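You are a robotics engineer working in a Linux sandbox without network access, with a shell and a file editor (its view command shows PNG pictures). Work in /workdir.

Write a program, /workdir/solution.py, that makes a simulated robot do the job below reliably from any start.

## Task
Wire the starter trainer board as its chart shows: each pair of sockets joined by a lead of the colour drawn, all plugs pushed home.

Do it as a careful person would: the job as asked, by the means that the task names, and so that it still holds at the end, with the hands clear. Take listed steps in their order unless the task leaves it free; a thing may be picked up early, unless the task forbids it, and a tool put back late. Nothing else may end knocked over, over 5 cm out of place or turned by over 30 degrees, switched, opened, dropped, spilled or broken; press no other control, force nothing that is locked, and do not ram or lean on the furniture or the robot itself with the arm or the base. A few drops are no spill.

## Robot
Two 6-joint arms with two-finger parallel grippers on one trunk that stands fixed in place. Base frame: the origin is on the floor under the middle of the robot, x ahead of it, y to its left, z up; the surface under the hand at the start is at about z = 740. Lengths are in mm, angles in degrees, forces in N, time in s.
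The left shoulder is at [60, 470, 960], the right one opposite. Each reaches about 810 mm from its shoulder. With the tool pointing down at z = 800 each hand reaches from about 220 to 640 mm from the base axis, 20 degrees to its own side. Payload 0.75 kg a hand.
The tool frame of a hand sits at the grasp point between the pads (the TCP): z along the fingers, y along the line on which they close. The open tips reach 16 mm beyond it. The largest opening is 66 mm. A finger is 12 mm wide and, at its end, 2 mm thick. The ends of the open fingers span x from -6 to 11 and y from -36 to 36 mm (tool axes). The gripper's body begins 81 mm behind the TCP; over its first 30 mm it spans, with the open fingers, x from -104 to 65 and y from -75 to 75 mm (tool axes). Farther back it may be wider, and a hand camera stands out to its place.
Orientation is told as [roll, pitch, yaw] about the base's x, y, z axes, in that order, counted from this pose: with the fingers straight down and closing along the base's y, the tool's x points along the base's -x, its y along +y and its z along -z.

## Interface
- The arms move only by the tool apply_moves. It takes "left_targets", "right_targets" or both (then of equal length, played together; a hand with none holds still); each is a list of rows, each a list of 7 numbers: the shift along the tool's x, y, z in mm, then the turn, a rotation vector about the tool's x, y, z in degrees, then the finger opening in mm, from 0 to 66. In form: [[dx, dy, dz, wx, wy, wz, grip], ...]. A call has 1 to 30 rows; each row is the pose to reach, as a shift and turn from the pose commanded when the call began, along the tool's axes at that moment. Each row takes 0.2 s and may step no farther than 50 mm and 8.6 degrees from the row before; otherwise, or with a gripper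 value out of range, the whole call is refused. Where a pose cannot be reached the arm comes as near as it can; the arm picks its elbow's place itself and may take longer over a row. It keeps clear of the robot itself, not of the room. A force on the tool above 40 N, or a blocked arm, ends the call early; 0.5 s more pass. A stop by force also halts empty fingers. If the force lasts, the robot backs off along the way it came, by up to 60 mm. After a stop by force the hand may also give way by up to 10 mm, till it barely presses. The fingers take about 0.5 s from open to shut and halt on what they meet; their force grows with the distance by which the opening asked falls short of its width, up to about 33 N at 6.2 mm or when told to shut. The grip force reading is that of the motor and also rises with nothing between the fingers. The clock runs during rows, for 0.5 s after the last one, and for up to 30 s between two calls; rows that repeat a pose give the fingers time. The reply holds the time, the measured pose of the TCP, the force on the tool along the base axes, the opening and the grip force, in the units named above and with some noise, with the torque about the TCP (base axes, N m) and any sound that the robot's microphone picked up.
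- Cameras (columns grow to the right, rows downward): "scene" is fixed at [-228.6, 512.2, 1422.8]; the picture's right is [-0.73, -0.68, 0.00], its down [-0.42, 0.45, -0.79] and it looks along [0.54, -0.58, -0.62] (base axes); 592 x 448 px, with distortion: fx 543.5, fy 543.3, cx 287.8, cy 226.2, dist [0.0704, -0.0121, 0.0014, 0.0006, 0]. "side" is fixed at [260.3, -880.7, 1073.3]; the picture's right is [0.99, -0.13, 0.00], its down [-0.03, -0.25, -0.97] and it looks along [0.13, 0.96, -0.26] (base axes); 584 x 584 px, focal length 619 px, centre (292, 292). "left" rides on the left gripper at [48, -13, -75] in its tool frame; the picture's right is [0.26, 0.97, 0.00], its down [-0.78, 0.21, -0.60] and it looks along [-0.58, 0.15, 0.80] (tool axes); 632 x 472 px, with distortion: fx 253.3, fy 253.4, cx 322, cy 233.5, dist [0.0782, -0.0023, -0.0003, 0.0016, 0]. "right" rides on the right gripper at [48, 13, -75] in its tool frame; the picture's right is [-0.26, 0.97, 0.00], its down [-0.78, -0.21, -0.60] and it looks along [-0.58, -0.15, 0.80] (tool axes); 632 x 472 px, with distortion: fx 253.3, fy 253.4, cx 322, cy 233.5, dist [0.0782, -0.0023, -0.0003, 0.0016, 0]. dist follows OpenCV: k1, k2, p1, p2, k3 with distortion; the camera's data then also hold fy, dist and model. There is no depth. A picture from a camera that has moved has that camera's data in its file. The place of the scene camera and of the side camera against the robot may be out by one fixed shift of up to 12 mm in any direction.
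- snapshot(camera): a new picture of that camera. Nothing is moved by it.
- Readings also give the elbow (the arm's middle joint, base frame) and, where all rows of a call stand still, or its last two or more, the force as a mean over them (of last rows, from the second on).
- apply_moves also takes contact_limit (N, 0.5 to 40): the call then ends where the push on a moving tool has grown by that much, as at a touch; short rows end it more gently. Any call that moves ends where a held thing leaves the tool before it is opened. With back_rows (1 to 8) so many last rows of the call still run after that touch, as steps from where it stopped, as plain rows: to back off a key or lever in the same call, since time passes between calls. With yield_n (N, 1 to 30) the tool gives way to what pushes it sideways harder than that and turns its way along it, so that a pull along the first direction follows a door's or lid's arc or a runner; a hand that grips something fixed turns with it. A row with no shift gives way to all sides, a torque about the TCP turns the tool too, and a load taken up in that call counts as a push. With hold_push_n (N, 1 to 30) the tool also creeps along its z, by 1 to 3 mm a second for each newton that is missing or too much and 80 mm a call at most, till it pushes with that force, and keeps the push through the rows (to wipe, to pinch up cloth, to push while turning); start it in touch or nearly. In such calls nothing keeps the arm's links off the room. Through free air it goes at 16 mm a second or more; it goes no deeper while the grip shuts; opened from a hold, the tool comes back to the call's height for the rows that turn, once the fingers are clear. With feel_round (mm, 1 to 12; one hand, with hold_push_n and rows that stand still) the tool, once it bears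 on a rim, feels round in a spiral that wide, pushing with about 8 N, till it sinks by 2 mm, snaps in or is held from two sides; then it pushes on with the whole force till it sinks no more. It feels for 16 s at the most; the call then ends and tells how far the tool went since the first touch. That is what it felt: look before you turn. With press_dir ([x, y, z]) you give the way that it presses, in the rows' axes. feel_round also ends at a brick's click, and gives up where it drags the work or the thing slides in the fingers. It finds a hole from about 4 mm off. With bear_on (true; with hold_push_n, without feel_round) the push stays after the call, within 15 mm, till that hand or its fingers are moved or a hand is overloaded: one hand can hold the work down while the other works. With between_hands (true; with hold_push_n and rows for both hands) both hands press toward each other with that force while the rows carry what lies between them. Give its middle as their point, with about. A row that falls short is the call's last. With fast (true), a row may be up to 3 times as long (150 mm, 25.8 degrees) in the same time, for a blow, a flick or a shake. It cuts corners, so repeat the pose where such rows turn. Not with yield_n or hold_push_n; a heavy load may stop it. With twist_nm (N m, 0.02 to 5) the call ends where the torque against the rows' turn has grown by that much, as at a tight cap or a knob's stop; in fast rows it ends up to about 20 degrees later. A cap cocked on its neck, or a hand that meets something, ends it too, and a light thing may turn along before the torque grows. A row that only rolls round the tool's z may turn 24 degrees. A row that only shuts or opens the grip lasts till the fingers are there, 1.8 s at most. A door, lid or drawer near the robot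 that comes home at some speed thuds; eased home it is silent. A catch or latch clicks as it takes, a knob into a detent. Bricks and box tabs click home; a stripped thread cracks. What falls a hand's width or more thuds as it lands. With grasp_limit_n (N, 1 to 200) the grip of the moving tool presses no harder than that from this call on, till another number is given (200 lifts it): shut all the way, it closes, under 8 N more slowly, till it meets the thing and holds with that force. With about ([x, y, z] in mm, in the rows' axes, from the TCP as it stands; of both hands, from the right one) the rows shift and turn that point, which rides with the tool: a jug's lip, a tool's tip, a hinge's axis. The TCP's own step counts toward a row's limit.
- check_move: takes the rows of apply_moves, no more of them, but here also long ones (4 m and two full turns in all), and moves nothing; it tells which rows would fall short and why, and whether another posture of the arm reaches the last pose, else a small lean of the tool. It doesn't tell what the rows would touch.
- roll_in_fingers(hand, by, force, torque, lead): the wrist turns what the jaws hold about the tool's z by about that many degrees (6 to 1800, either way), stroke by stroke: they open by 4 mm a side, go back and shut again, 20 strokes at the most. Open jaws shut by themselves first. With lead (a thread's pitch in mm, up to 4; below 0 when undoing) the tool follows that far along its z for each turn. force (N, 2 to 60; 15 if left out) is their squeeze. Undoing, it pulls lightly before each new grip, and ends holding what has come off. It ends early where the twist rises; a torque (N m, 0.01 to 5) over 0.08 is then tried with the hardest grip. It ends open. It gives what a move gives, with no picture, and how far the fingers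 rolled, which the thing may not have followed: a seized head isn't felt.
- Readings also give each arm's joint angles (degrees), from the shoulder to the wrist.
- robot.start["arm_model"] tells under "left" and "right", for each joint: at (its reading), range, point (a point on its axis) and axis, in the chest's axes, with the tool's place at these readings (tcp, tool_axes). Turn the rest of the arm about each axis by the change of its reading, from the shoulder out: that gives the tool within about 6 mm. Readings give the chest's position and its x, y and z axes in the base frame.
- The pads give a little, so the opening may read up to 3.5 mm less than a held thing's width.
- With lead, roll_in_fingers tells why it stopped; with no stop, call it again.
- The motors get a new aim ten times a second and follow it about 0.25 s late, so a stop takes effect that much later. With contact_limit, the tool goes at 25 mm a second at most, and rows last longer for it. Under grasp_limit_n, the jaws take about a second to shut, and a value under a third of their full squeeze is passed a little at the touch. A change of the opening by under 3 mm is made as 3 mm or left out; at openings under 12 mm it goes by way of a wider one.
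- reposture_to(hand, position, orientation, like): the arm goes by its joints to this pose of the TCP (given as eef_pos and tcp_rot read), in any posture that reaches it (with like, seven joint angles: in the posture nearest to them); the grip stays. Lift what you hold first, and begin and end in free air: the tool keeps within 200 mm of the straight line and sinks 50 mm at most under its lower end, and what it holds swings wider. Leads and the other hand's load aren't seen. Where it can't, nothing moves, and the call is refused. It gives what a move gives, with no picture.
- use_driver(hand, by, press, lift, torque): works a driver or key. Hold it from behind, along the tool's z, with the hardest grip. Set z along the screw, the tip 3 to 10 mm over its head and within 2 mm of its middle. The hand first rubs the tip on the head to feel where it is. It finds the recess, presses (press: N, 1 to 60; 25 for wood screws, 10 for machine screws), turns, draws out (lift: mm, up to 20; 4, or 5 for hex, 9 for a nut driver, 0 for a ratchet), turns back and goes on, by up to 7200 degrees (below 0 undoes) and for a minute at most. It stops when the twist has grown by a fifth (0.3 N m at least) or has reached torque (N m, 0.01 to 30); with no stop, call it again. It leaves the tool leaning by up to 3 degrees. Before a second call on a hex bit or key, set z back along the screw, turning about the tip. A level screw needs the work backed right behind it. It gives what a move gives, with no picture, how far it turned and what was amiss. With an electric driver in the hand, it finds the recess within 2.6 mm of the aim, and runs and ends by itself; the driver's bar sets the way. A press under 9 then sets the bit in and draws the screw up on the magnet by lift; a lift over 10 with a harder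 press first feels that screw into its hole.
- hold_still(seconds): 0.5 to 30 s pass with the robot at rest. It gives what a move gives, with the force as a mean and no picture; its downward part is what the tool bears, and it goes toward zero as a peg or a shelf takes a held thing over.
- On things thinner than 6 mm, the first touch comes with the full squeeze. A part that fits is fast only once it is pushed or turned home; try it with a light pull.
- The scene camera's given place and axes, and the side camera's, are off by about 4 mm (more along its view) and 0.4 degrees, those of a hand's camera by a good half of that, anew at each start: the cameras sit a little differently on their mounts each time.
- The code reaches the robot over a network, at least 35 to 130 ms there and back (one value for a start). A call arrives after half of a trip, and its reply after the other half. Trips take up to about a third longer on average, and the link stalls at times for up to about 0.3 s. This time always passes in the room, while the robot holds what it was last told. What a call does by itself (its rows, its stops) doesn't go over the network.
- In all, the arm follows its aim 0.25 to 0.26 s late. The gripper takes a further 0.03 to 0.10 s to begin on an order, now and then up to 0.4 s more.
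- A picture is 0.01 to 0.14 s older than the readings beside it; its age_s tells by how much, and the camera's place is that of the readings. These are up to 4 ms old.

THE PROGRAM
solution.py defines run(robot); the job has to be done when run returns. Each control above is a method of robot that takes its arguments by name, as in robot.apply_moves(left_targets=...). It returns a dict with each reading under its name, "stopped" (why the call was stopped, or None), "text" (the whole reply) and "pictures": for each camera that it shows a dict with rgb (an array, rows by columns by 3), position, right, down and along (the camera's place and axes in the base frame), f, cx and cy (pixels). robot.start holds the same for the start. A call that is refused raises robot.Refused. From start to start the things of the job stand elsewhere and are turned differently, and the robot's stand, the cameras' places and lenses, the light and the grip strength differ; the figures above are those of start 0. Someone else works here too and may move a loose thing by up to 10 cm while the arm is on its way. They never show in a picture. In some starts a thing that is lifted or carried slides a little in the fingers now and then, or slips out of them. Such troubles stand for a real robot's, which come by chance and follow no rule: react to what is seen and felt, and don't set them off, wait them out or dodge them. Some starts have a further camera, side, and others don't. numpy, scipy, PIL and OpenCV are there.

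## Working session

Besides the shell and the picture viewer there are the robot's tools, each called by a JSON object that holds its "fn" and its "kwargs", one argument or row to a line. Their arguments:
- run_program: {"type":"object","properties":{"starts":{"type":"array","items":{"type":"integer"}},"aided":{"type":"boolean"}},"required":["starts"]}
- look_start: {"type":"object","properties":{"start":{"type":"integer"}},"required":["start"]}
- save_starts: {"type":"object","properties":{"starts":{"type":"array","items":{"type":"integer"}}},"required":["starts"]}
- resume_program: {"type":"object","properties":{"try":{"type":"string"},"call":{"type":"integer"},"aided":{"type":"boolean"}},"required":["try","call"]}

Start 0 reads:
time_s: 0.0
left_eef_pos: [359.9, 213.7, 1065.4]
left_tcp_rot: [0.5, 0.5, 0.0]
left_force: [-0.1, -0.7, -0.5]
left_wrist_torque: [0.02, -0.01, 0.01]
left_width: 66.0
left_gripper_force: 0.1
left_joint angles: [40.5, 7.3, 0.0, 79.8, 0.0, 93.6, 40.4]
left_elbow: [134.1, 407.0, 1250.1]
right_eef_pos: [332.4, -122.8, 990.8]
right_tcp_rot: [-0.5, 0.3, 0.1]
right_force: [0.6, 1.2, 0.0]
right_wrist_torque: [-0.03, 0.0, 0.02]
right_width: 66.0
right_gripper_force: 0.0
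right_joint angles: [51.9, 17.2, 0.0, 80.1, -0.1, 83.2, 51.8]
right_elbow: [149.9, -355.0, 1229.2]
chest position: [-0.1, 0.1, 960.0]
chest axes: [[1.0, -0.0002, 0.0], [0.0002, 1.0, 0.0], [0.0, 0.0, 1.0]]
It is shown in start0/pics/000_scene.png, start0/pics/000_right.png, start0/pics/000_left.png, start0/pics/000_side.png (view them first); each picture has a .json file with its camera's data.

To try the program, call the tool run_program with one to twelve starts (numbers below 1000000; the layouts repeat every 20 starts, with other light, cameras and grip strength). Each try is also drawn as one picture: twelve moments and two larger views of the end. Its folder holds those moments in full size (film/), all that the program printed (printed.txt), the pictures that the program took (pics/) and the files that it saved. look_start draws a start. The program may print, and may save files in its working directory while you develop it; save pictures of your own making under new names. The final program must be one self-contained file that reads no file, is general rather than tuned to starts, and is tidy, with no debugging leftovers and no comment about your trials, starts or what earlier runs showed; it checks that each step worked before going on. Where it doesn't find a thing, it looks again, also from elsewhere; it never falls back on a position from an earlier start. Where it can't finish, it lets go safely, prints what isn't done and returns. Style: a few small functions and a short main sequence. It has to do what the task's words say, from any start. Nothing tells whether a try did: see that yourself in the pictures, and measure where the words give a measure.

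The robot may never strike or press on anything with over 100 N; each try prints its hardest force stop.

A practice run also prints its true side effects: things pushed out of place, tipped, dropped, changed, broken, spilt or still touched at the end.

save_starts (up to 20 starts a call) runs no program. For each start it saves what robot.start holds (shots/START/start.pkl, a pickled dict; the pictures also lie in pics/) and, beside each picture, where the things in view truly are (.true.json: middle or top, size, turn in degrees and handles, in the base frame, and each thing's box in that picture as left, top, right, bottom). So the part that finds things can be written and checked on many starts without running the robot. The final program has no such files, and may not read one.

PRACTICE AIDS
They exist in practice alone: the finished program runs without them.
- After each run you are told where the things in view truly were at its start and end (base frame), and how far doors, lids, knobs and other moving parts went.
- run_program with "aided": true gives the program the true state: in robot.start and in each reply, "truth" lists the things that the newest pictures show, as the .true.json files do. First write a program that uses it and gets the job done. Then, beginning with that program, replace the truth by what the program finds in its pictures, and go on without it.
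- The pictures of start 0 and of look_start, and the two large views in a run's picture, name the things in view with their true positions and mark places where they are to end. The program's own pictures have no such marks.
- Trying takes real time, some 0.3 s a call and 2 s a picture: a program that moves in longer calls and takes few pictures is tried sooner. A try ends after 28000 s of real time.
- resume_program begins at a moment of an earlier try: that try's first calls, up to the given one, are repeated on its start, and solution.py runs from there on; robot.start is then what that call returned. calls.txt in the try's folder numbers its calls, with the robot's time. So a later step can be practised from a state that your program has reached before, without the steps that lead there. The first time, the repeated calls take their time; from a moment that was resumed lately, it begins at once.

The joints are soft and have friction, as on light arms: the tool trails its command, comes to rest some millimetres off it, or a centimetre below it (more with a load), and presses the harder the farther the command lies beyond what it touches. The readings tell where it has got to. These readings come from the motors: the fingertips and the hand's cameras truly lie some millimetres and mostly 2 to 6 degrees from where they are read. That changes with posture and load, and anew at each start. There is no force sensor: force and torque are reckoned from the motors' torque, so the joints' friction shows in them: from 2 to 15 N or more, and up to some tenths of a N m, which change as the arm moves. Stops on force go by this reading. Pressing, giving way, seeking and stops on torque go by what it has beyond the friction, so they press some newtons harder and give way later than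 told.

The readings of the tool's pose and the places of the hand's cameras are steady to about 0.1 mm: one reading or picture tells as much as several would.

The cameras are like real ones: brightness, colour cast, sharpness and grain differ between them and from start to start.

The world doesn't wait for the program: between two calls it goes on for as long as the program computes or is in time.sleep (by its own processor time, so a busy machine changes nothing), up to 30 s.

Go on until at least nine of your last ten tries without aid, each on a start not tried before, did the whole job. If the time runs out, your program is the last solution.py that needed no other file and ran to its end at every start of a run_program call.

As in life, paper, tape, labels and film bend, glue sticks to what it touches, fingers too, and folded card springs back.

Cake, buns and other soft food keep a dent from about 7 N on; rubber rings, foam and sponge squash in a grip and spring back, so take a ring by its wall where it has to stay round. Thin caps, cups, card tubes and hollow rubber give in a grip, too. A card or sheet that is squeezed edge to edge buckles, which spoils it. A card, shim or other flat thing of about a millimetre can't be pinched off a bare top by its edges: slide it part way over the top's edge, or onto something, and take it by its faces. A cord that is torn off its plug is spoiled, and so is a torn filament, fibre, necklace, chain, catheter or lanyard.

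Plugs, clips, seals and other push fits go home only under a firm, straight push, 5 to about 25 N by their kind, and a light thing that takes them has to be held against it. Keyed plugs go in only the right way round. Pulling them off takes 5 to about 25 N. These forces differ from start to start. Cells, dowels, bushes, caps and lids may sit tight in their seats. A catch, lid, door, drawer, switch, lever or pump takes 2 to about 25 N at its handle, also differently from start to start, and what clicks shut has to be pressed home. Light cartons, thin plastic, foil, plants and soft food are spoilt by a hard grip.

```bash
cd /workdir; ls -laR . | head -50; cat start0/pics/*.json; nproc; free -g; python3 -V; pip list 2>/dev/null
```

```text
.:
total 16
drwxr-xr-x  4 agent agent 4096 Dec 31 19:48 .
drwxr-xr-x 22 root  root  4096 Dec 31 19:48 ..
drwxr-xr-x  2 agent agent 4096 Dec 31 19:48 pics
drwxr-xr-x  3 agent agent 4096 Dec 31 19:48 start0

./pics:
total 8
drwxr-xr-x 2 agent agent 4096 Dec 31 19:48 .
drwxr-xr-x 4 agent agent 4096 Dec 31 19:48 ..

./start0:
total 12
drwxr-xr-x 3 agent agent 4096 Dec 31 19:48 .
drwxr-xr-x 4 agent agent 4096 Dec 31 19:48 ..
drwxr-xr-x 2 agent agent 4096 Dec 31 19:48 pics

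./start0/pics:
total 1808
drwxr-xr-x 2 agent agent   4096 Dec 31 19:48 .
drwxr-xr-x 3 agent agent   4096 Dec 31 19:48 ..
-rw-r--r-- 1 agent agent    274 Jan  1  1970 000_left.json
-rw-r--r-- 1 agent agent 422062 Jan  1  1970 000_left.png
-rw-r--r-- 1 agent agent    276 Jan  1  1970 000_right.json
-rw-r--r-- 1 agent agent 467449 Jan  1  1970 000_right.png
-rw-r--r-- 1 agent agent    273 Jan  1  1970 000_scene.json
-rw-r--r-- 1 agent agent 469642 Jan  1  1970 000_scene.png
-rw-r--r-- 1 agent agent    196 Jan  1  1970 000_side.json
-rw-r--r-- 1 agent agent 458619 Jan  1  1970 000_side.png
{"position": [313.9, 201.2, 1140.6], "right": [-0.2553, 0.9668, 0.0107], "down": [0.781, 0.1997, 0.5917], "along": [0.5699, 0.1595, -0.8061], "f": 253.3, "cx": 322.0, "cy": 233.5, "fy": 253.4, "dist": [0.0782, -0.0023, -0.0003, 0.0016, 0], "model": "radial", "age_s": 0.035}{"position": [284.3, -109.5, 1065.7], "right": [0.2541, 0.9671, -0.009], "down": [0.7794, -0.1993, 0.594], "along": [0.5727, -0.1579, -0.8044], "f": 253.3, "cx": 322.0, "cy": 233.5, "fy": 253.4, "dist": [0.0782, -0.0023, -0.0003, 0.0016, 0], "model": "radial", "age_s": 0.045}{"position": [-228.6, 512.2, 1422.8], "right": [-0.7304, -0.683, 0.0], "down": [-0.4207, 0.4499, -0.7877], "along": [0.538, -0.5754, -0.616], "f": 543.5, "cx": 287.8, "cy": 226.2, "fy": 543.3, "dist": [0.0704, -0.0121, 0.0014, 0.0006, 0], "model": "radial", "age_s": 0.096}{"position": [260.3, -880.7, 1073.3], "right": [0.9913, -0.1314, 0.0], "down": [-0.0337, -0.2541, -0.9666], "along": [0.127, 0.9582, -0.2563], "f": 618.9, "cx": 292.0, "cy": 292.0, "age_s": 0.111}2
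               total        used        free      shared  buff/cache   available
Mem:               3           0           3           0           0           3
Swap:              0           0           0
Python 3.13.15
```

View /workdir/start0/pics/000_scene.png

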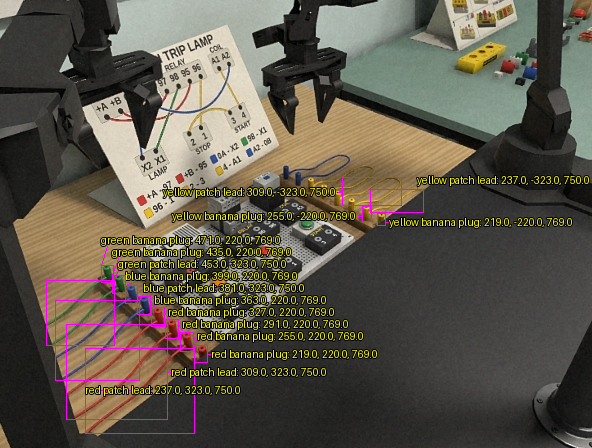

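View /workdir/start0/pics/000_right.png

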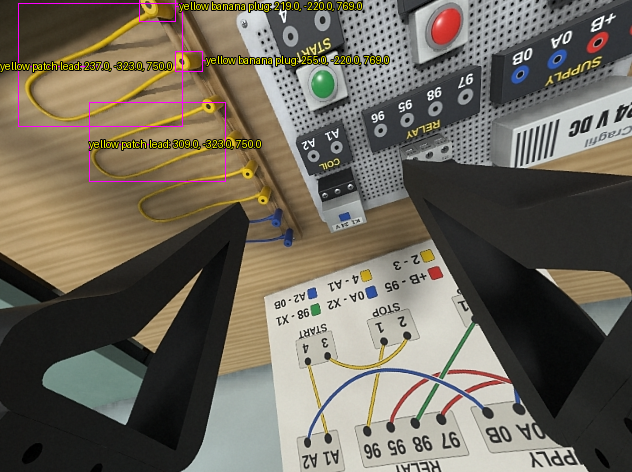

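View /workdir/start0/pics/000_left.png

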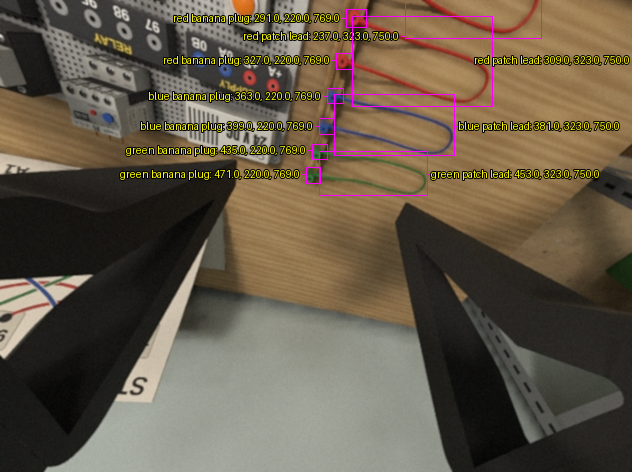

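View /workdir/start0/pics/000_side.png

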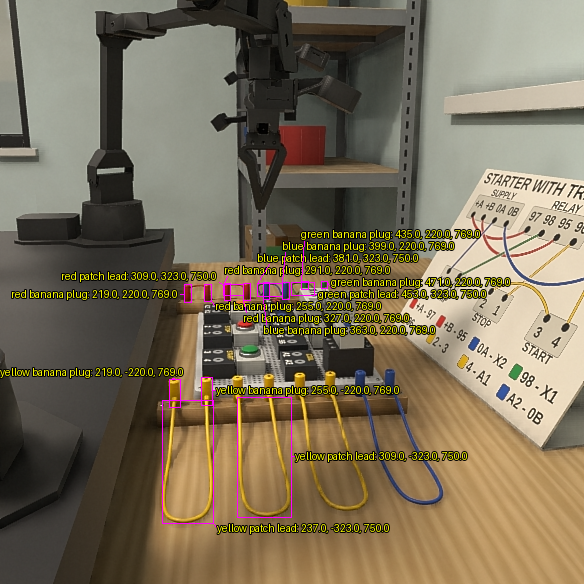

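{"fn": "save_starts", "kwargs": {
  "starts": [0,1,2,3,4,5,6,7,8,9,10,11,12,13,14,15,16,17,18,19]
}}

```text
shots/0: start.pkl, pics/000_scene.true.json, pics/000_right.true.json, pics/000_left.true.json, pics/000_side.true.json
shots/1: start.pkl, pics/000_scene.true.json, pics/000_right.true.json, pics/000_left.true.json, pics/000_side.true.json
shots/2: start.pkl, pics/000_scene.true.json, pics/000_right.true.json, pics/000_left.true.json, pics/000_side.true.json
shots/3: start.pkl, pics/000_scene.true.json, pics/000_right.true.json, pics/000_left.true.json, pics/000_side.true.json
shots/4: start.pkl, pics/000_scene.true.json, pics/000_right.true.json, pics/000_left.true.json, pics/000_side.true.json
shots/5: start.pkl, pics/000_scene.true.json, pics/000_right.true.json, pics/000_left.true.json, pics/000_side.true.json
shots/6: start.pkl, pics/000_scene.true.json, pics/000_right.true.json, pics/000_left.true.json, pics/000_side.true.json
shots/7: start.pkl, pics/000_scene.true.json, pics/000_right.true.json, pics/000_left.true.json, pics/000_side.true.json
shots/8: start.pkl, pics/000_scene.true.json, pics/000_right.true.json, pics/000_left.true.json, pics/000_side.true.json
shots/9: start.pkl, pics/000_scene.true.json, pics/000_right.true.json, pics/000_left.true.json, pics/000_side.true.json
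shots/10: start.pkl, pics/000_scene.true.json, pics/000_right.true.json, pics/000_left.true.json, pics/000_side.true.json
shots/11: start.pkl, pics/000_scene.true.json, pics/000_right.true.json, pics/000_left.true.json, pics/000_side.true.json
shots/12: start.pkl, pics/000_scene.true.json, pics/000_right.true.json, pics/000_left.true.json, pics/000_side.true.json
shots/13: start.pkl, pics/000_scene.true.json, pics/000_right.true.json, pics/000_left.true.json, pics/000_side.true.json
shots/14: start.pkl, pics/000_scene.true.json, pics/000_right.true.json, pics/000_left.true.json, pics/000_side.true.json
shots/15: start.pkl, pics/000_scene.true.json, pics/000_right.true.json, pics/000_left.true.json, pics/000_side.true.json
shots/16: start.pkl, pics/000_scene.true.json, pics/000_right.true.json, pics/000_left.true.json, pics/000_side.true.json
shots/17: start.pkl, pics/000_scene.true.json, pics/000_right.true.json, pics/000_left.true.json, pics/000_side.true.json
shots/18: start.pkl, pics/000_scene.true.json, pics/000_right.true.json, pics/000_left.true.json, pics/000_side.true.json
shots/19: start.pkl, pics/000_scene.true.json, pics/000_right.true.json, pics/000_left.true.json, pics/000_side.true.json
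```

```bash
cd /workdir; ls -laR shots/0; cat shots/0/pics/000_scene.true.json; echo; python3 -c "
import pickle
s=pickle.load(open('shots/0/start.pkl','rb'))
for k,v in s.items():
    if k=='pictures':
        for c,p in v.items(): print(c,{a:(b if a!='rgb' else b.shape) for a,b in p.items()})
    else: print(k,repr(v))
"; python3 -c "import cv2,scipy,numpy,PIL;print(cv2.__version__,scipy.__version__,numpy.__version__,PIL.__version__)"; python3 -m pip list 2>/dev/null; fc-list | head
```

```text
shots/0:
total 3544
drwxr-xr-x  3 agent agent    4096 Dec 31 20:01 .
drwxr-xr-x 22 agent agent    4096 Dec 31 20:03 ..
drwxr-xr-x  2 agent agent    4096 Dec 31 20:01 pics
-rw-r--r--  1 agent agent 3613954 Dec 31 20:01 start.pkl

shots/0/pics:
total 1828
drwxr-xr-x 2 agent agent   4096 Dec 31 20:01 .
drwxr-xr-x 3 agent agent   4096 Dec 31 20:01 ..
-rw-r--r-- 1 agent agent    274 Jan  1  1970 000_left.json
-rw-r--r-- 1 agent agent 424445 Jan  1  1970 000_left.png
-rw-r--r-- 1 agent agent   2879 Jan  1  1970 000_left.true.json
-rw-r--r-- 1 agent agent    276 Jan  1  1970 000_right.json
-rw-r--r-- 1 agent agent 467163 Jan  1  1970 000_right.png
-rw-r--r-- 1 agent agent   2706 Jan  1  1970 000_right.true.json
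-rw-r--r-- 1 agent agent    273 Jan  1  1970 000_scene.json
-rw-r--r-- 1 agent agent 473685 Jan  1  1970 000_scene.png
-rw-r--r-- 1 agent agent   3058 Jan  1  1970 000_scene.true.json
-rw-r--r-- 1 agent agent    196 Jan  1  1970 000_side.json
-rw-r--r-- 1 agent agent 456642 Jan  1  1970 000_side.png
-rw-r--r-- 1 agent agent   3033 Jan  1  1970 000_side.true.json
{"time_s": 0.0, "things": [{"name": "red patch lead", "centre": [237.0, 323.0, 750.0], "corners": [[255.0, 232.0, 771.0], [253.0, 404.0, 742.0], [222.0, 404.0, 742.0], [219.0, 232.0, 771.0]], "top_z": 771.0, "box": [85, 348, 194, 433]}, {"name": "red banana plug", "centre": [219.0, 220.0, 769.0], "size": [12.0, 12.0, 46.0], "yaw": 180.0, "tilt": 0, "foot_top_z": [746.0, 792.0], "box": [194, 345, 207, 362]}, {"name": "red banana plug", "centre": [255.0, 220.0, 769.0], "size": [12.0, 12.0, 46.0], "yaw": 180.0, "tilt": 0, "foot_top_z": [746.0, 792.0], "box": [180, 332, 193, 351]}, {"name": "red patch lead", "centre": [309.0, 323.0, 750.0], "corners": [[327.0, 232.0, 771.0], [325.0, 404.0, 742.0], [294.0, 404.0, 742.0], [291.0, 232.0, 771.0]], "top_z": 771.0, "box": [66, 324, 167, 419]}, {"name": "red banana plug", "centre": [291.0, 220.0, 769.0], "size": [12.0, 12.0, 46.0], "yaw": 180.0, "tilt": 0, "foot_top_z": [746.0, 792.0], "box": [165, 319, 178, 338]}, {"name": "red banana plug", "centre": [327.0, 220.0, 769.0], "size": [12.0, 12.0, 46.0], "yaw": 180.0, "tilt": 0, "foot_top_z": [746.0, 792.0], "box": [151, 307, 164, 326]}, {"name": "blue patch lead", "centre": [381.0, 323.0, 750.0], "corners": [[399.0, 232.0, 771.0], [397.0, 404.0, 742.0], [366.0, 404.0, 742.0], [363.0, 232.0, 771.0]], "top_z": 771.0, "box": [55, 300, 139, 380]}, {"name": "blue banana plug", "centre": [363.0, 220.0, 769.0], "size": [12.0, 12.0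, 46.0], "yaw": 180.0, "tilt": 0, "foot_top_z": [746.0, 792.0], "box": [137, 296, 150, 314]}, {"name": "blue banana plug", "centre": [399.0, 220.0, 769.0], "size": [12.0, 12.0, 46.0], "yaw": 180.0, "tilt": 0, "foot_top_z": [746.0, 792.0], "box": [125, 285, 137, 303]}, {"name": "green patch lead", "centre": [453.0, 323.0, 750.0], "corners": [[471.0, 232.0, 771.0], [469.0, 404.0, 742.0], [438.0, 404.0, 742.0], [435.0, 232.0, 771.0]], "top_z": 771.0, "box": [46, 280, 114, 345]}, {"name": "green banana plug", "centre": [435.0, 220.0, 769.0], "size": [12.0, 12.0, 46.0], "yaw": 180.0, "tilt": 0, "foot_top_z": [746.0, 792.0], "box": [112, 275, 125, 293]}, {"name": "green banana plug", "centre": [471.0, 220.0, 769.0], "size": [12.0, 12.0, 46.0], "yaw": 180.0, "tilt": 0, "foot_top_z": [746.0, 792.0], "box": [101, 265, 113, 282]}, {"name": "yellow patch lead", "centre": [237.0, -323.0, 750.0], "corners": [[252.0, -404.0, 742.0], [255.0, -232.0, 771.0], [219.0, -232.0, 771.0], [221.0, -404.0, 742.0]], "top_z": 771.0, "box": [370, 189, 423, 212]}, {"name": "yellow banana plug", "centre": [219.0, -220.0, 769.0], "size": [12.0, 12.0, 46.0], "yaw": 0.0, "tilt": 0, "foot_top_z": [746.0, 792.0], "box": [377, 213, 385, 225]}, {"name": "yellow banana plug", "centre": [255.0, -220.0, 769.0], "size": [12.0, 12.0, 46.0], "yaw": 0.0, "tilt": 0, "foot_top_z": [746.0, 792.0], "box": [362, 206, 371, 221]}, {"name": "yellow patch lead", "centre": [309.0, -323.0, 750.0], "corners": [[324.0, -404.0, 742.0], [327.0, -232.0, 771.0], [291.0, -232.0, 771.0], [293.0, -404.0, 742.0]], "top_z": 771.0, "box": [342, 177, 401, 205]}]}
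stopped None
text 'time_s: 0.0\nleft_eef_pos: [359.9, 213.7, 1065.4]\nleft_tcp_rot: [0.5, 0.5, 0.0]\nleft_force: [-0.1, -0.7, -0.5]\nleft_wrist_torque: [0.02, -0.01, 0.01]\nleft_width: 66.0\nleft_gripper_force: 0.1\nleft_joint angles: [40.5, 7.3, 0.0, 79.8, 0.0, 93.6, 40.4]\nleft_elbow: [134.1, 407.0, 1250.1]\nright_eef_pos: [332.4, -122.8, 990.8]\nright_tcp_rot: [-0.5, 0.3, 0.1]\nright_force: [0.6, 1.2, 0.0]\nright_wrist_torque: [-0.03, 0.0, 0.02]\nright_width: 66.0\nright_gripper_force: 0.0\nright_joint angles: [51.9, 17.2, 0.0, 80.1, -0.1, 83.2, 51.8]\nright_elbow: [149.9, -355.0, 1229.2]\nchest position: [-0.1, 0.1, 960.0]\nchest axes: [[1.0, -0.0002, 0.0], [0.0002, 1.0, 0.0], [0.0, 0.0, 1.0]]'
time_s 0.0
left_eef_pos [359.9, 213.7, 1065.4]
left_tcp_rot [0.5, 0.5, 0.0]
left_force [-0.1, -0.7, -0.5]
left_wrist_torque [0.02, -0.01, 0.01]
left_width 66.0
left_gripper_force 0.1
left_joint angles [40.5, 7.3, 0.0, 79.8, 0.0, 93.6, 40.4]
left_elbow [134.1, 407.0, 1250.1]
right_eef_pos [332.4, -122.8, 990.8]
right_tcp_rot [-0.5, 0.3, 0.1]
right_force [0.6, 1.2, 0.0]
right_wrist_torque [-0.03, 0.0, 0.02]
right_width 66.0
right_gripper_force 0.0
right_joint angles [51.9, 17.2, 0.0, 80.1, -0.1, 83.2, 51.8]
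right_elbow [149.9, -355.0, 1229.2]
chest position [-0.1, 0.1, 960.0]
chest axes [[1.0, -0.0002, 0.0], [0.0002, 1.0, 0.0], [0.0, 0.0, 1.0]]
scene {'position': array([-228.6,  512.2, 1422.8]), 'right': array([-0.7304, -0.683 ,  0.    ]), 'down': array([-0.4207,  0.4499, -0.7877]), 'along': array([ 0.538 , -0.5754, -0.616 ]), 'f': 543.5, 'cx': 287.8, 'cy': 226.2, 'fy': 543.3, 'dist': array([ 0.0704, -0.0121,  0.0014,  0.0006,  0.    ]), 'model': 'radial', 'age_s': 0.096, 'rgb': (448, 592, 3)}
right {'position': array([ 284.3, -109.5, 1065.7]), 'right': array([ 0.2541,  0.9671, -0.009 ]), 'down': array([ 0.7794, -0.1993,  0.594 ]), 'along': array([ 0.5727, -0.1579, -0.8044]), 'f': 253.3, 'cx': 322.0, 'cy': 233.5, 'fy': 253.4, 'dist': array([ 0.0782, -0.0023, -0.0003,  0.0016,  0.    ]), 'model': 'radial', 'age_s': 0.045, 'rgb': (472, 632, 3)}
left {'position': array([ 313.9,  201.2, 1140.6]), 'right': array([-0.2553,  0.9668,  0.0107]), 'down': array([0.781 , 0.1997, 0.5917]), 'along': array([ 0.5699,  0.1595, -0.8061]), 'f': 253.3, 'cx': 322.0, 'cy': 233.5, 'fy': 253.4, 'dist': array([ 0.0782, -0.0023, -0.0003,  0.0016,  0.    ]), 'model': 'radial', 'age_s': 0.035, 'rgb': (472, 632, 3)}
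side {'position': array([ 260.3, -880.7, 1073.3]), 'right': array([ 0.9913, -0.1314,  0.    ]), 'down': array([-0.0337, -0.2541, -0.9666]), 'along': array([ 0.127 ,  0.9582, -0.2563]), 'f': 618.9, 'cx': 292.0, 'cy': 292.0, 'age_s': 0.111, 'rgb': (584, 584, 3)}
arm_model {'left': {'at': [40.5, 7.27, 0.0, 79.85, -0.02, 93.58, 40.42], 'range': [[-175.0, 175.0], [-104.0, 70.0], [0.0, 0.0], [2.0, 178.0], [-175.0, 175.0], [-105.0, 126.0], [-175.0, 175.0]], 'point': [[60.0, 470.0, -48.1], [60.0, 470.0, 0.0], [60.0, 470.0, 0.0], [133.8, 407.0, 290.0], [285.7, 277.3, 300.1], [361.6, 212.4, 305.1], [360.7, 213.2, 200.4]], 'axis': [[0.0, 0.0, -1.0], [0.6494, 0.7604, 0.0], [0.0, 0.0, 0.0], [0.6494, 0.7604, 0.0], [-0.7595, 0.6486, -0.0503], [0.6494, 0.7604, 0.0003], [0.0091, -0.0081, 0.9999]], 'slides': [False, False, False, False, False, False, False], 'tcp': [359.9, 214.0, 105.4], 'tool_axes': [[-1.0, 0.0005, 0.0083], [0.0006, 1.0, 0.0081], [-0.0083, 0.0081, -0.9999]]}, 'right': {'at': [51.94, 17.23, 0.0, 80.11, -0.06, 83.22, 51.8], 'range': [[-175.0, 175.0], [-104.0, 70.0], [0.0, 0.0], [2.0, 178.0], [-175.0, 175.0], [-105.0, 126.0], [-175.0, 175.0]], 'point': [[60.0, -470.0, -48.0], [60.0, -470.0, 0.0], [60.0, -470.0, 0.0], [149.8, -355.3, 268.9], [272.1, -199.1, 243.4], [333.3, -121.0, 230.6], [332.8, -121.9, 125.9]], 'axis': [[0.0, 0.0, 1.0], [-0.7873, 0.6165, 0.0], [0.0, 0.0, 0.0], [-0.7873, 0.6165, 0.0], [0.6115, 0.7809, -0.1277], [-0.7874, 0.6164, -0.001], [-0.0051, -0.0082, -1.0]], 'slides': [False, False, False, False, False, False, False], 'tcp': [332.3, -122.6, 30.9], 'tool_axes': [[-1.0, -0.0017, 0.0044], [-0.0018, 1.0, -0.0082], [-0.0043, -0.0082, -1.0]]}}
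4.12.0 1.16.1 2.3.5 12.3.0bash: fc-list: command not found
```

```bash
cd /workdir; mkdir -p v; cat > mont.py <<'E'
import cv2,numpy as np,sys
def mont(ims,cols,path,size=None):
    if size is None: size=(ims[0].shape[1],ims[0].shape[0])
    ims=[cv2.resize(i,size,interpolation=cv2.INTER_CUBIC) for i in ims]
    while len(ims)%cols: ims.append(np.zeros_like(ims[0]))
    cv2.imwrite(path,np.vstack([np.hstack(ims[i:i+cols]) for i in range(0,len(ims),cols)]))
E
python3 -c "
from mont import *
for k in range(0,20,6):
    ims=[]
    for s in range(k,min(20,k+6)):
        i=cv2.imread(f'shots/{s}/pics/000_scene.png'); cv2.putText(i,str(s),(5,25),0,1,(0,255,255),2); ims.append(i)
    mont(ims,3,f'v/sc{k}.png',(592,448))
"
```

```text
(no output)
```

View /workdir/v/sc0.png

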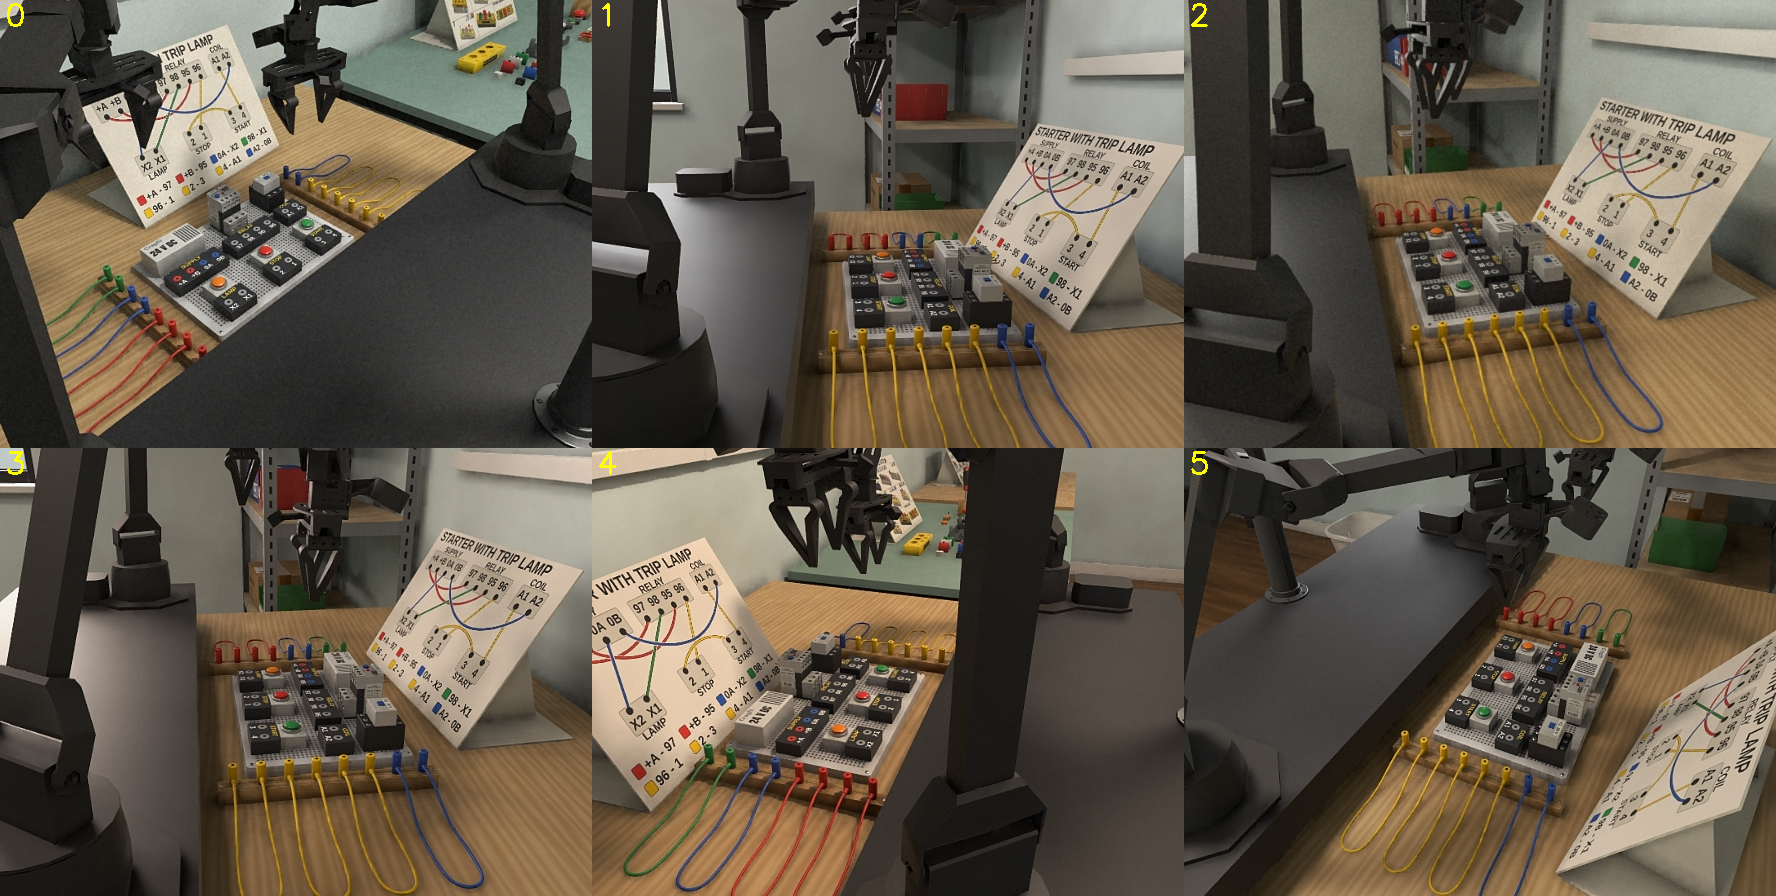

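View /workdir/v/sc6.png

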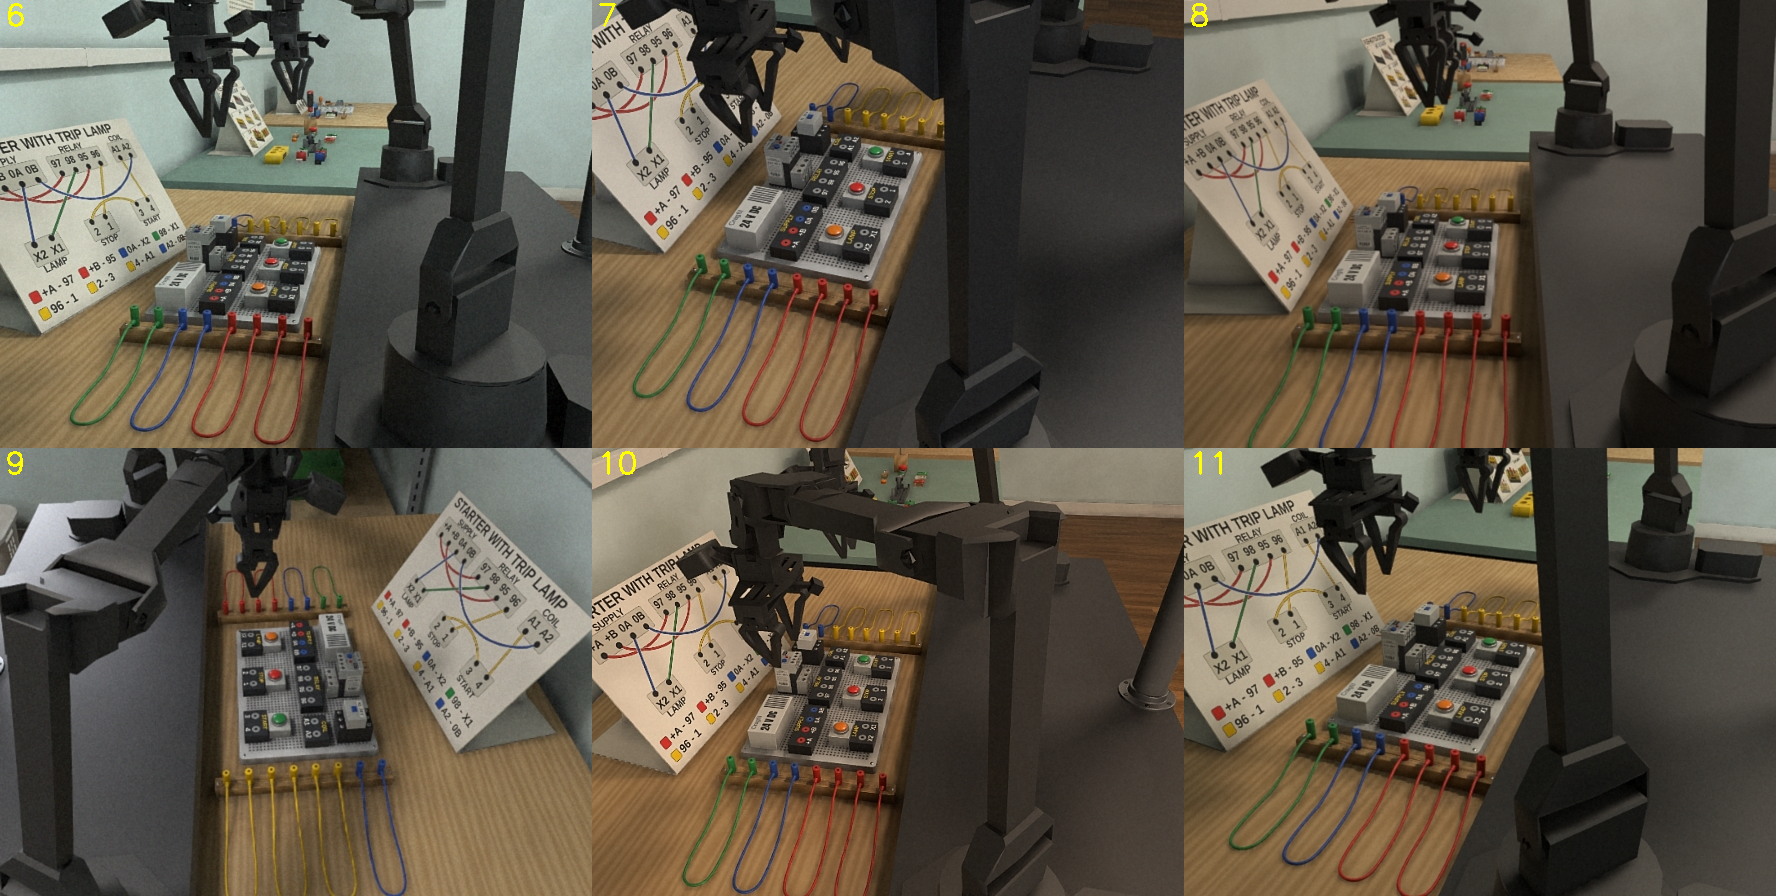

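```bash
cd /workdir; cat > t1.py <<'E'
import pickle,json,glob,numpy as np
for s in range(20):
    st=pickle.load(open(f'shots/{s}/start.pkl','rb'))
    th={}
    for f in glob.glob(f'shots/{s}/pics/*.true.json'):
        for t in json.load(open(f))['things']:
            th[(t['name'],tuple(t['centre']))]=t
    print(s,list(st['pictures']),st['left_eef_pos'],st['right_eef_pos'],st['arm_model']['left']['point'][1],st['chest position'],st['pictures']['left']['f'],st['pictures']['left']['rgb'].shape)
    print('   ',sorted((k[0][0],)+k[1] for k in th if 'plug' in k[0]), set(k[0] for k in th if 'plug' not in k[0] and 'lead' not in k[0]))
E
python3 t1.py
```

```text
0 ['scene', 'right', 'left', 'side'] [359.9, 213.7, 1065.4] [332.4, -122.8, 990.8] [60.0, 470.0, 0.0] [-0.1, 0.1, 960.0] 253.3 (472, 632, 3)
    [('b', 363.0, 220.0, 769.0), ('b', 399.0, 220.0, 769.0), ('g', 435.0, 220.0, 769.0), ('g', 471.0, 220.0, 769.0), ('r', 219.0, 220.0, 769.0), ('r', 255.0, 220.0, 769.0), ('r', 291.0, 220.0, 769.0), ('r', 327.0, 220.0, 769.0), ('y', 219.0, -220.0, 769.0), ('y', 255.0, -220.0, 769.0)] set()
1 ['scene', 'right', 'left', 'side'] [292.0, 200.8, 1117.9] [268.4, -109.3, 1067.2] [60.0, 470.0, 0.0] [-0.1, -0.0, 960.1] 253.3 (472, 632, 3)
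    [('b', 363.0, 220.0, 769.0), ('b', 399.0, 220.0, 769.0), ('g', 435.0, 220.0, 769.0), ('g', 471.0, 220.0, 769.0), ('r', 219.0, 220.0, 769.0), ('r', 255.0, 220.0, 769.0), ('r', 291.0, 220.0, 769.0), ('r', 327.0, 220.0, 769.0), ('y', 219.0, -220.0, 769.0), ('y', 255.0, -220.0, 769.0)] set()
2 ['scene', 'right', 'left', 'side'] [365.1, 205.2, 1033.4] [269.3, -107.3, 1062.8] [60.0, 470.0, 0.0] [0.0, -0.0, 960.0] 253.3 (472, 632, 3)
    [('b', 363.0, 220.0, 769.0), ('b', 399.0, 220.0, 769.0), ('g', 435.0, 220.0, 769.0), ('g', 471.0, 220.0, 769.0), ('r', 219.0, 220.0, 769.0), ('r', 255.0, 220.0, 769.0), ('r', 291.0, 220.0, 769.0), ('r', 327.0, 220.0, 769.0), ('y', 219.0, -220.0, 769.0), ('y', 255.0, -220.0, 769.0)] set()
3 ['scene', 'right', 'left', 'side'] [261.7, 125.4, 1091.2] [339.0, -101.5, 990.3] [60.0, 470.0, 0.0] [0.0, 0.2, 960.1] 253.3 (472, 632, 3)
    [('b', 363.0, 220.0, 769.0), ('b', 399.0, 220.0, 769.0), ('g', 435.0, 220.0, 769.0), ('g', 471.0, 220.0, 769.0), ('r', 219.0, 220.0, 769.0), ('r', 255.0, 220.0, 769.0), ('r', 291.0, 220.0, 769.0), ('r', 327.0, 220.0, 769.0), ('y', 219.0, -220.0, 769.0), ('y', 255.0, -220.0, 769.0)] set()
4 ['scene', 'right', 'left', 'side'] [294.5, 196.9, 1094.2] [337.5, -105.7, 990.2] [60.0, 470.0, 0.0] [-0.0, 0.1, 960.0] 253.3 (472, 632, 3)
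    [('b', 363.0, 220.0, 769.0), ('b', 399.0, 220.0, 769.0), ('g', 435.0, 220.0, 769.0), ('g', 471.0, 220.0, 769.0), ('r', 219.0, 220.0, 769.0), ('r', 255.0, 220.0, 769.0), ('r', 291.0, 220.0, 769.0), ('r', 327.0, 220.0, 769.0), ('y', 219.0, -220.0, 769.0), ('y', 255.0, -220.0, 769.0)] set()
5 ['scene', 'right', 'left', 'side'] [353.2, 225.0, 1039.0] [346.1, -75.5, 1015.2] [60.0, 470.0, 0.0] [0.1, -0.0, 959.9] 253.3 (472, 632, 3)
    [('b', 363.0, 220.0, 769.0), ('b', 399.0, 220.0, 769.0), ('g', 435.0, 220.0, 769.0), ('g', 471.0, 220.0, 769.0), ('r', 219.0, 220.0, 769.0), ('r', 255.0, 220.0, 769.0), ('r', 291.0, 220.0, 769.0), ('r', 327.0, 220.0, 769.0), ('y', 219.0, -220.0, 769.0), ('y', 255.0, -220.0, 769.0)] set()
6 ['scene', 'right', 'left', 'side'] [346.1, 235.4, 1061.7] [280.9, -71.8, 1070.4] [60.0, 470.0, 0.0] [0.1, -0.1, 960.3] 253.3 (472, 632, 3)
    [('b', 363.0, 220.0, 769.0), ('b', 399.0, 220.0, 769.0), ('g', 435.0, 220.0, 769.0), ('g', 471.0, 220.0, 769.0), ('r', 219.0, 220.0, 769.0), ('r', 255.0, 220.0, 769.0), ('r', 291.0, 220.0, 769.0), ('r', 327.0, 220.0, 769.0), ('y', 219.0, -220.0, 769.0), ('y', 255.0, -220.0, 769.0)] set()
7 ['scene', 'right', 'left', 'side'] [362.4, 209.5, 1028.8] [341.7, -89.6, 990.0] [60.0, 470.0, 0.0] [0.1, -0.2, 959.9] 253.3 (472, 632, 3)
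    [('b', 363.0, 220.0, 769.0), ('b', 399.0, 220.0, 769.0), ('g', 435.0, 220.0, 769.0), ('g', 471.0, 220.0, 769.0), ('r', 219.0, 220.0, 769.0), ('r', 255.0, 220.0, 769.0), ('r', 291.0, 220.0, 769.0), ('r', 327.0, 220.0, 769.0), ('y', 219.0, -220.0, 769.0), ('y', 255.0, -220.0, 769.0)] set()
8 ['scene', 'right', 'left', 'side'] [320.1, 153.0, 1057.4] [334.4, -115.9, 1012.6] [60.0, 470.0, 0.0] [-0.2, -0.2, 960.0] 253.3 (472, 632, 3)
    [('b', 363.0, 220.0, 769.0), ('b', 399.0, 220.0, 769.0), ('g', 435.0, 220.0, 769.0), ('g', 471.0, 220.0, 769.0), ('r', 219.0, 220.0, 769.0), ('r', 255.0, 220.0, 769.0), ('r', 291.0, 220.0, 769.0), ('r', 327.0, 220.0, 769.0), ('y', 219.0, -220.0, 769.0), ('y', 255.0, -220.0, 769.0)] set()
9 ['scene', 'right', 'left', 'side'] [348.0, 233.4, 1072.7] [280.3, -75.2, 1069.4] [60.0, 470.0, 0.0] [0.1, 0.1, 960.1] 253.3 (472, 632, 3)
    [('b', 363.0, 220.0, 769.0), ('b', 399.0, 220.0, 769.0), ('g', 435.0, 220.0, 769.0), ('g', 471.0, 220.0, 769.0), ('r', 219.0, 220.0, 769.0), ('r', 255.0, 220.0, 769.0), ('r', 291.0, 220.0, 769.0), ('r', 327.0, 220.0, 769.0), ('y', 219.0, -220.0, 769.0), ('y', 255.0, -220.0, 769.0)] set()
10 ['scene', 'right', 'left', 'side'] [359.5, 213.3, 1018.3] [343.9, -87.3, 1034.2] [60.0, 470.0, 0.0] [0.1, 0.0, 960.0] 253.3 (472, 632, 3)
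    [('b', 363.0, 220.0, 769.0), ('b', 399.0, 220.0, 769.0), ('g', 435.0, 220.0, 769.0), ('g', 471.0, 220.0, 769.0), ('r', 219.0, 220.0, 769.0), ('r', 255.0, 220.0, 769.0), ('r', 291.0, 220.0, 769.0), ('r', 327.0, 220.0, 769.0), ('y', 219.0, -220.0, 769.0), ('y', 255.0, -220.0, 769.0)] set()
11 ['scene', 'right', 'left', 'side'] [371.6, 191.5, 1014.6] [332.2, -122.1, 1032.5] [60.0, 470.0, 0.0] [0.0, -0.1, 960.0] 253.3 (472, 632, 3)
    [('b', 363.0, 220.0, 769.0), ('b', 399.0, 220.0, 769.0), ('g', 435.0, 220.0, 769.0), ('g', 471.0, 220.0, 769.0), ('r', 219.0, 220.0, 769.0), ('r', 255.0, 220.0, 769.0), ('r', 291.0, 220.0, 769.0), ('r', 327.0, 220.0, 769.0), ('y', 219.0, -220.0, 769.0), ('y', 255.0, -220.0, 769.0)] set()
12 ['scene', 'right', 'left', 'side'] [264.6, 120.0, 1084.2] [333.5, -118.0, 1028.1] [60.0, 470.0, 0.0] [-0.0, 0.1, 960.0] 253.3 (472, 632, 3)
    [('b', 363.0, 220.0, 769.0), ('b', 399.0, 220.0, 769.0), ('g', 435.0, 220.0, 769.0), ('g', 471.0, 220.0, 769.0), ('r', 219.0, 220.0, 769.0), ('r', 255.0, 220.0, 769.0), ('r', 291.0, 220.0, 769.0), ('r', 327.0, 220.0, 769.0), ('y', 219.0, -220.0, 769.0), ('y', 255.0, -220.0, 769.0)] set()
13 ['scene', 'right', 'left', 'side'] [374.3, 186.5, 991.0] [330.2, -127.2, 1050.7] [60.0, 470.0, 0.0] [-0.2, -0.1, 960.0] 253.3 (472, 632, 3)
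    [('b', 363.0, 220.0, 769.0), ('b', 399.0, 220.0, 769.0), ('g', 435.0, 220.0, 769.0), ('g', 471.0, 220.0, 769.0), ('r', 219.0, 220.0, 769.0), ('r', 255.0, 220.0, 769.0), ('r', 291.0, 220.0, 769.0), ('r', 327.0, 220.0, 769.0), ('y', 219.0, -220.0, 769.0), ('y', 255.0, -220.0, 769.0)] set()
14 ['scene', 'right', 'left', 'side'] [372.0, 190.9, 1029.1] [340.1, -97.5, 990.0] [60.0, 470.0, 0.0] [0.1, -0.0, 959.9] 253.3 (472, 632, 3)
    [('b', 363.0, 220.0, 769.0), ('b', 399.0, 220.0, 769.0), ('g', 435.0, 220.0, 769.0), ('g', 471.0, 220.0, 769.0), ('r', 219.0, 220.0, 769.0), ('r', 255.0, 220.0, 769.0), ('r', 291.0, 220.0, 769.0), ('r', 327.0, 220.0, 769.0), ('y', 219.0, -220.0, 769.0), ('y', 255.0, -220.0, 769.0)] set()
15 ['scene', 'right', 'left', 'side'] [382.2, 168.9, 990.0] [333.4, -118.2, 990.2] [60.0, 470.0, 0.0] [0.2, 0.0, 959.7] 253.3 (472, 632, 3)
    [('b', 363.0, 220.0, 769.0), ('b', 399.0, 220.0, 769.0), ('g', 435.0, 220.0, 769.0), ('g', 471.0, 220.0, 769.0), ('r', 219.0, 220.0, 769.0), ('r', 255.0, 220.0, 769.0), ('r', 291.0, 220.0, 769.0), ('r', 327.0, 220.0, 769.0), ('y', 219.0, -220.0, 769.0), ('y', 255.0, -220.0, 769.0)] set()
16 ['scene', 'right', 'left', 'side'] [347.6, 233.1, 1064.7] [284.0, -57.9, 1070.4] [60.0, 470.0, 0.0] [0.1, -0.1, 960.1] 253.3 (472, 632, 3)
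    [('b', 363.0, 220.0, 769.0), ('b', 399.0, 220.0, 769.0), ('g', 435.0, 220.0, 769.0), ('g', 471.0, 220.0, 769.0), ('r', 219.0, 220.0, 769.0), ('r', 255.0, 220.0, 769.0), ('r', 291.0, 220.0, 769.0), ('r', 327.0, 220.0, 769.0), ('y', 219.0, -220.0, 769.0), ('y', 255.0, -220.0, 769.0)] set()
17 ['scene', 'right', 'left', 'side'] [314.5, 164.2, 1098.4] [339.0, -100.0, 1017.9] [60.0, 470.0, 0.0] [-0.0, 0.0, 960.3] 253.3 (472, 632, 3)
    [('b', 363.0, 220.0, 769.0), ('b', 399.0, 220.0, 769.0), ('g', 435.0, 220.0, 769.0), ('g', 471.0, 220.0, 769.0), ('r', 219.0, 220.0, 769.0), ('r', 255.0, 220.0, 769.0), ('r', 291.0, 220.0, 769.0), ('r', 327.0, 220.0, 769.0), ('y', 219.0, -220.0, 769.0), ('y', 255.0, -220.0, 769.0)] set()
18 ['scene', 'right', 'left', 'side'] [314.2, 164.1, 1096.7] [335.9, -109.7, 1022.8] [60.0, 470.0, 0.0] [0.1, 0.1, 960.0] 253.3 (472, 632, 3)
    [('b', 363.0, 220.0, 769.0), ('b', 399.0, 220.0, 769.0), ('g', 435.0, 220.0, 769.0), ('g', 471.0, 220.0, 769.0), ('r', 219.0, 220.0, 769.0), ('r', 255.0, 220.0, 769.0), ('r', 291.0, 220.0, 769.0), ('r', 327.0, 220.0, 769.0), ('y', 219.0, -220.0, 769.0), ('y', 255.0, -220.0, 769.0)] set()
19 ['scene', 'right', 'left', 'side'] [323.5, 144.8, 1029.8] [344.0, -83.6, 1042.5] [60.0, 470.0, 0.0] [0.1, -0.0, 960.1] 253.3 (472, 632, 3)
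    [('b', 363.0, 220.0, 769.0), ('b', 399.0, 220.0, 769.0), ('g', 435.0, 220.0, 769.0), ('g', 471.0, 220.0, 769.0), ('r', 219.0, 220.0, 769.0), ('r', 255.0, 220.0, 769.0), ('r', 291.0, 220.0, 769.0), ('r', 327.0, 220.0, 769.0), ('y', 219.0, -220.0, 769.0), ('y', 255.0, -220.0, 769.0)] set()
```

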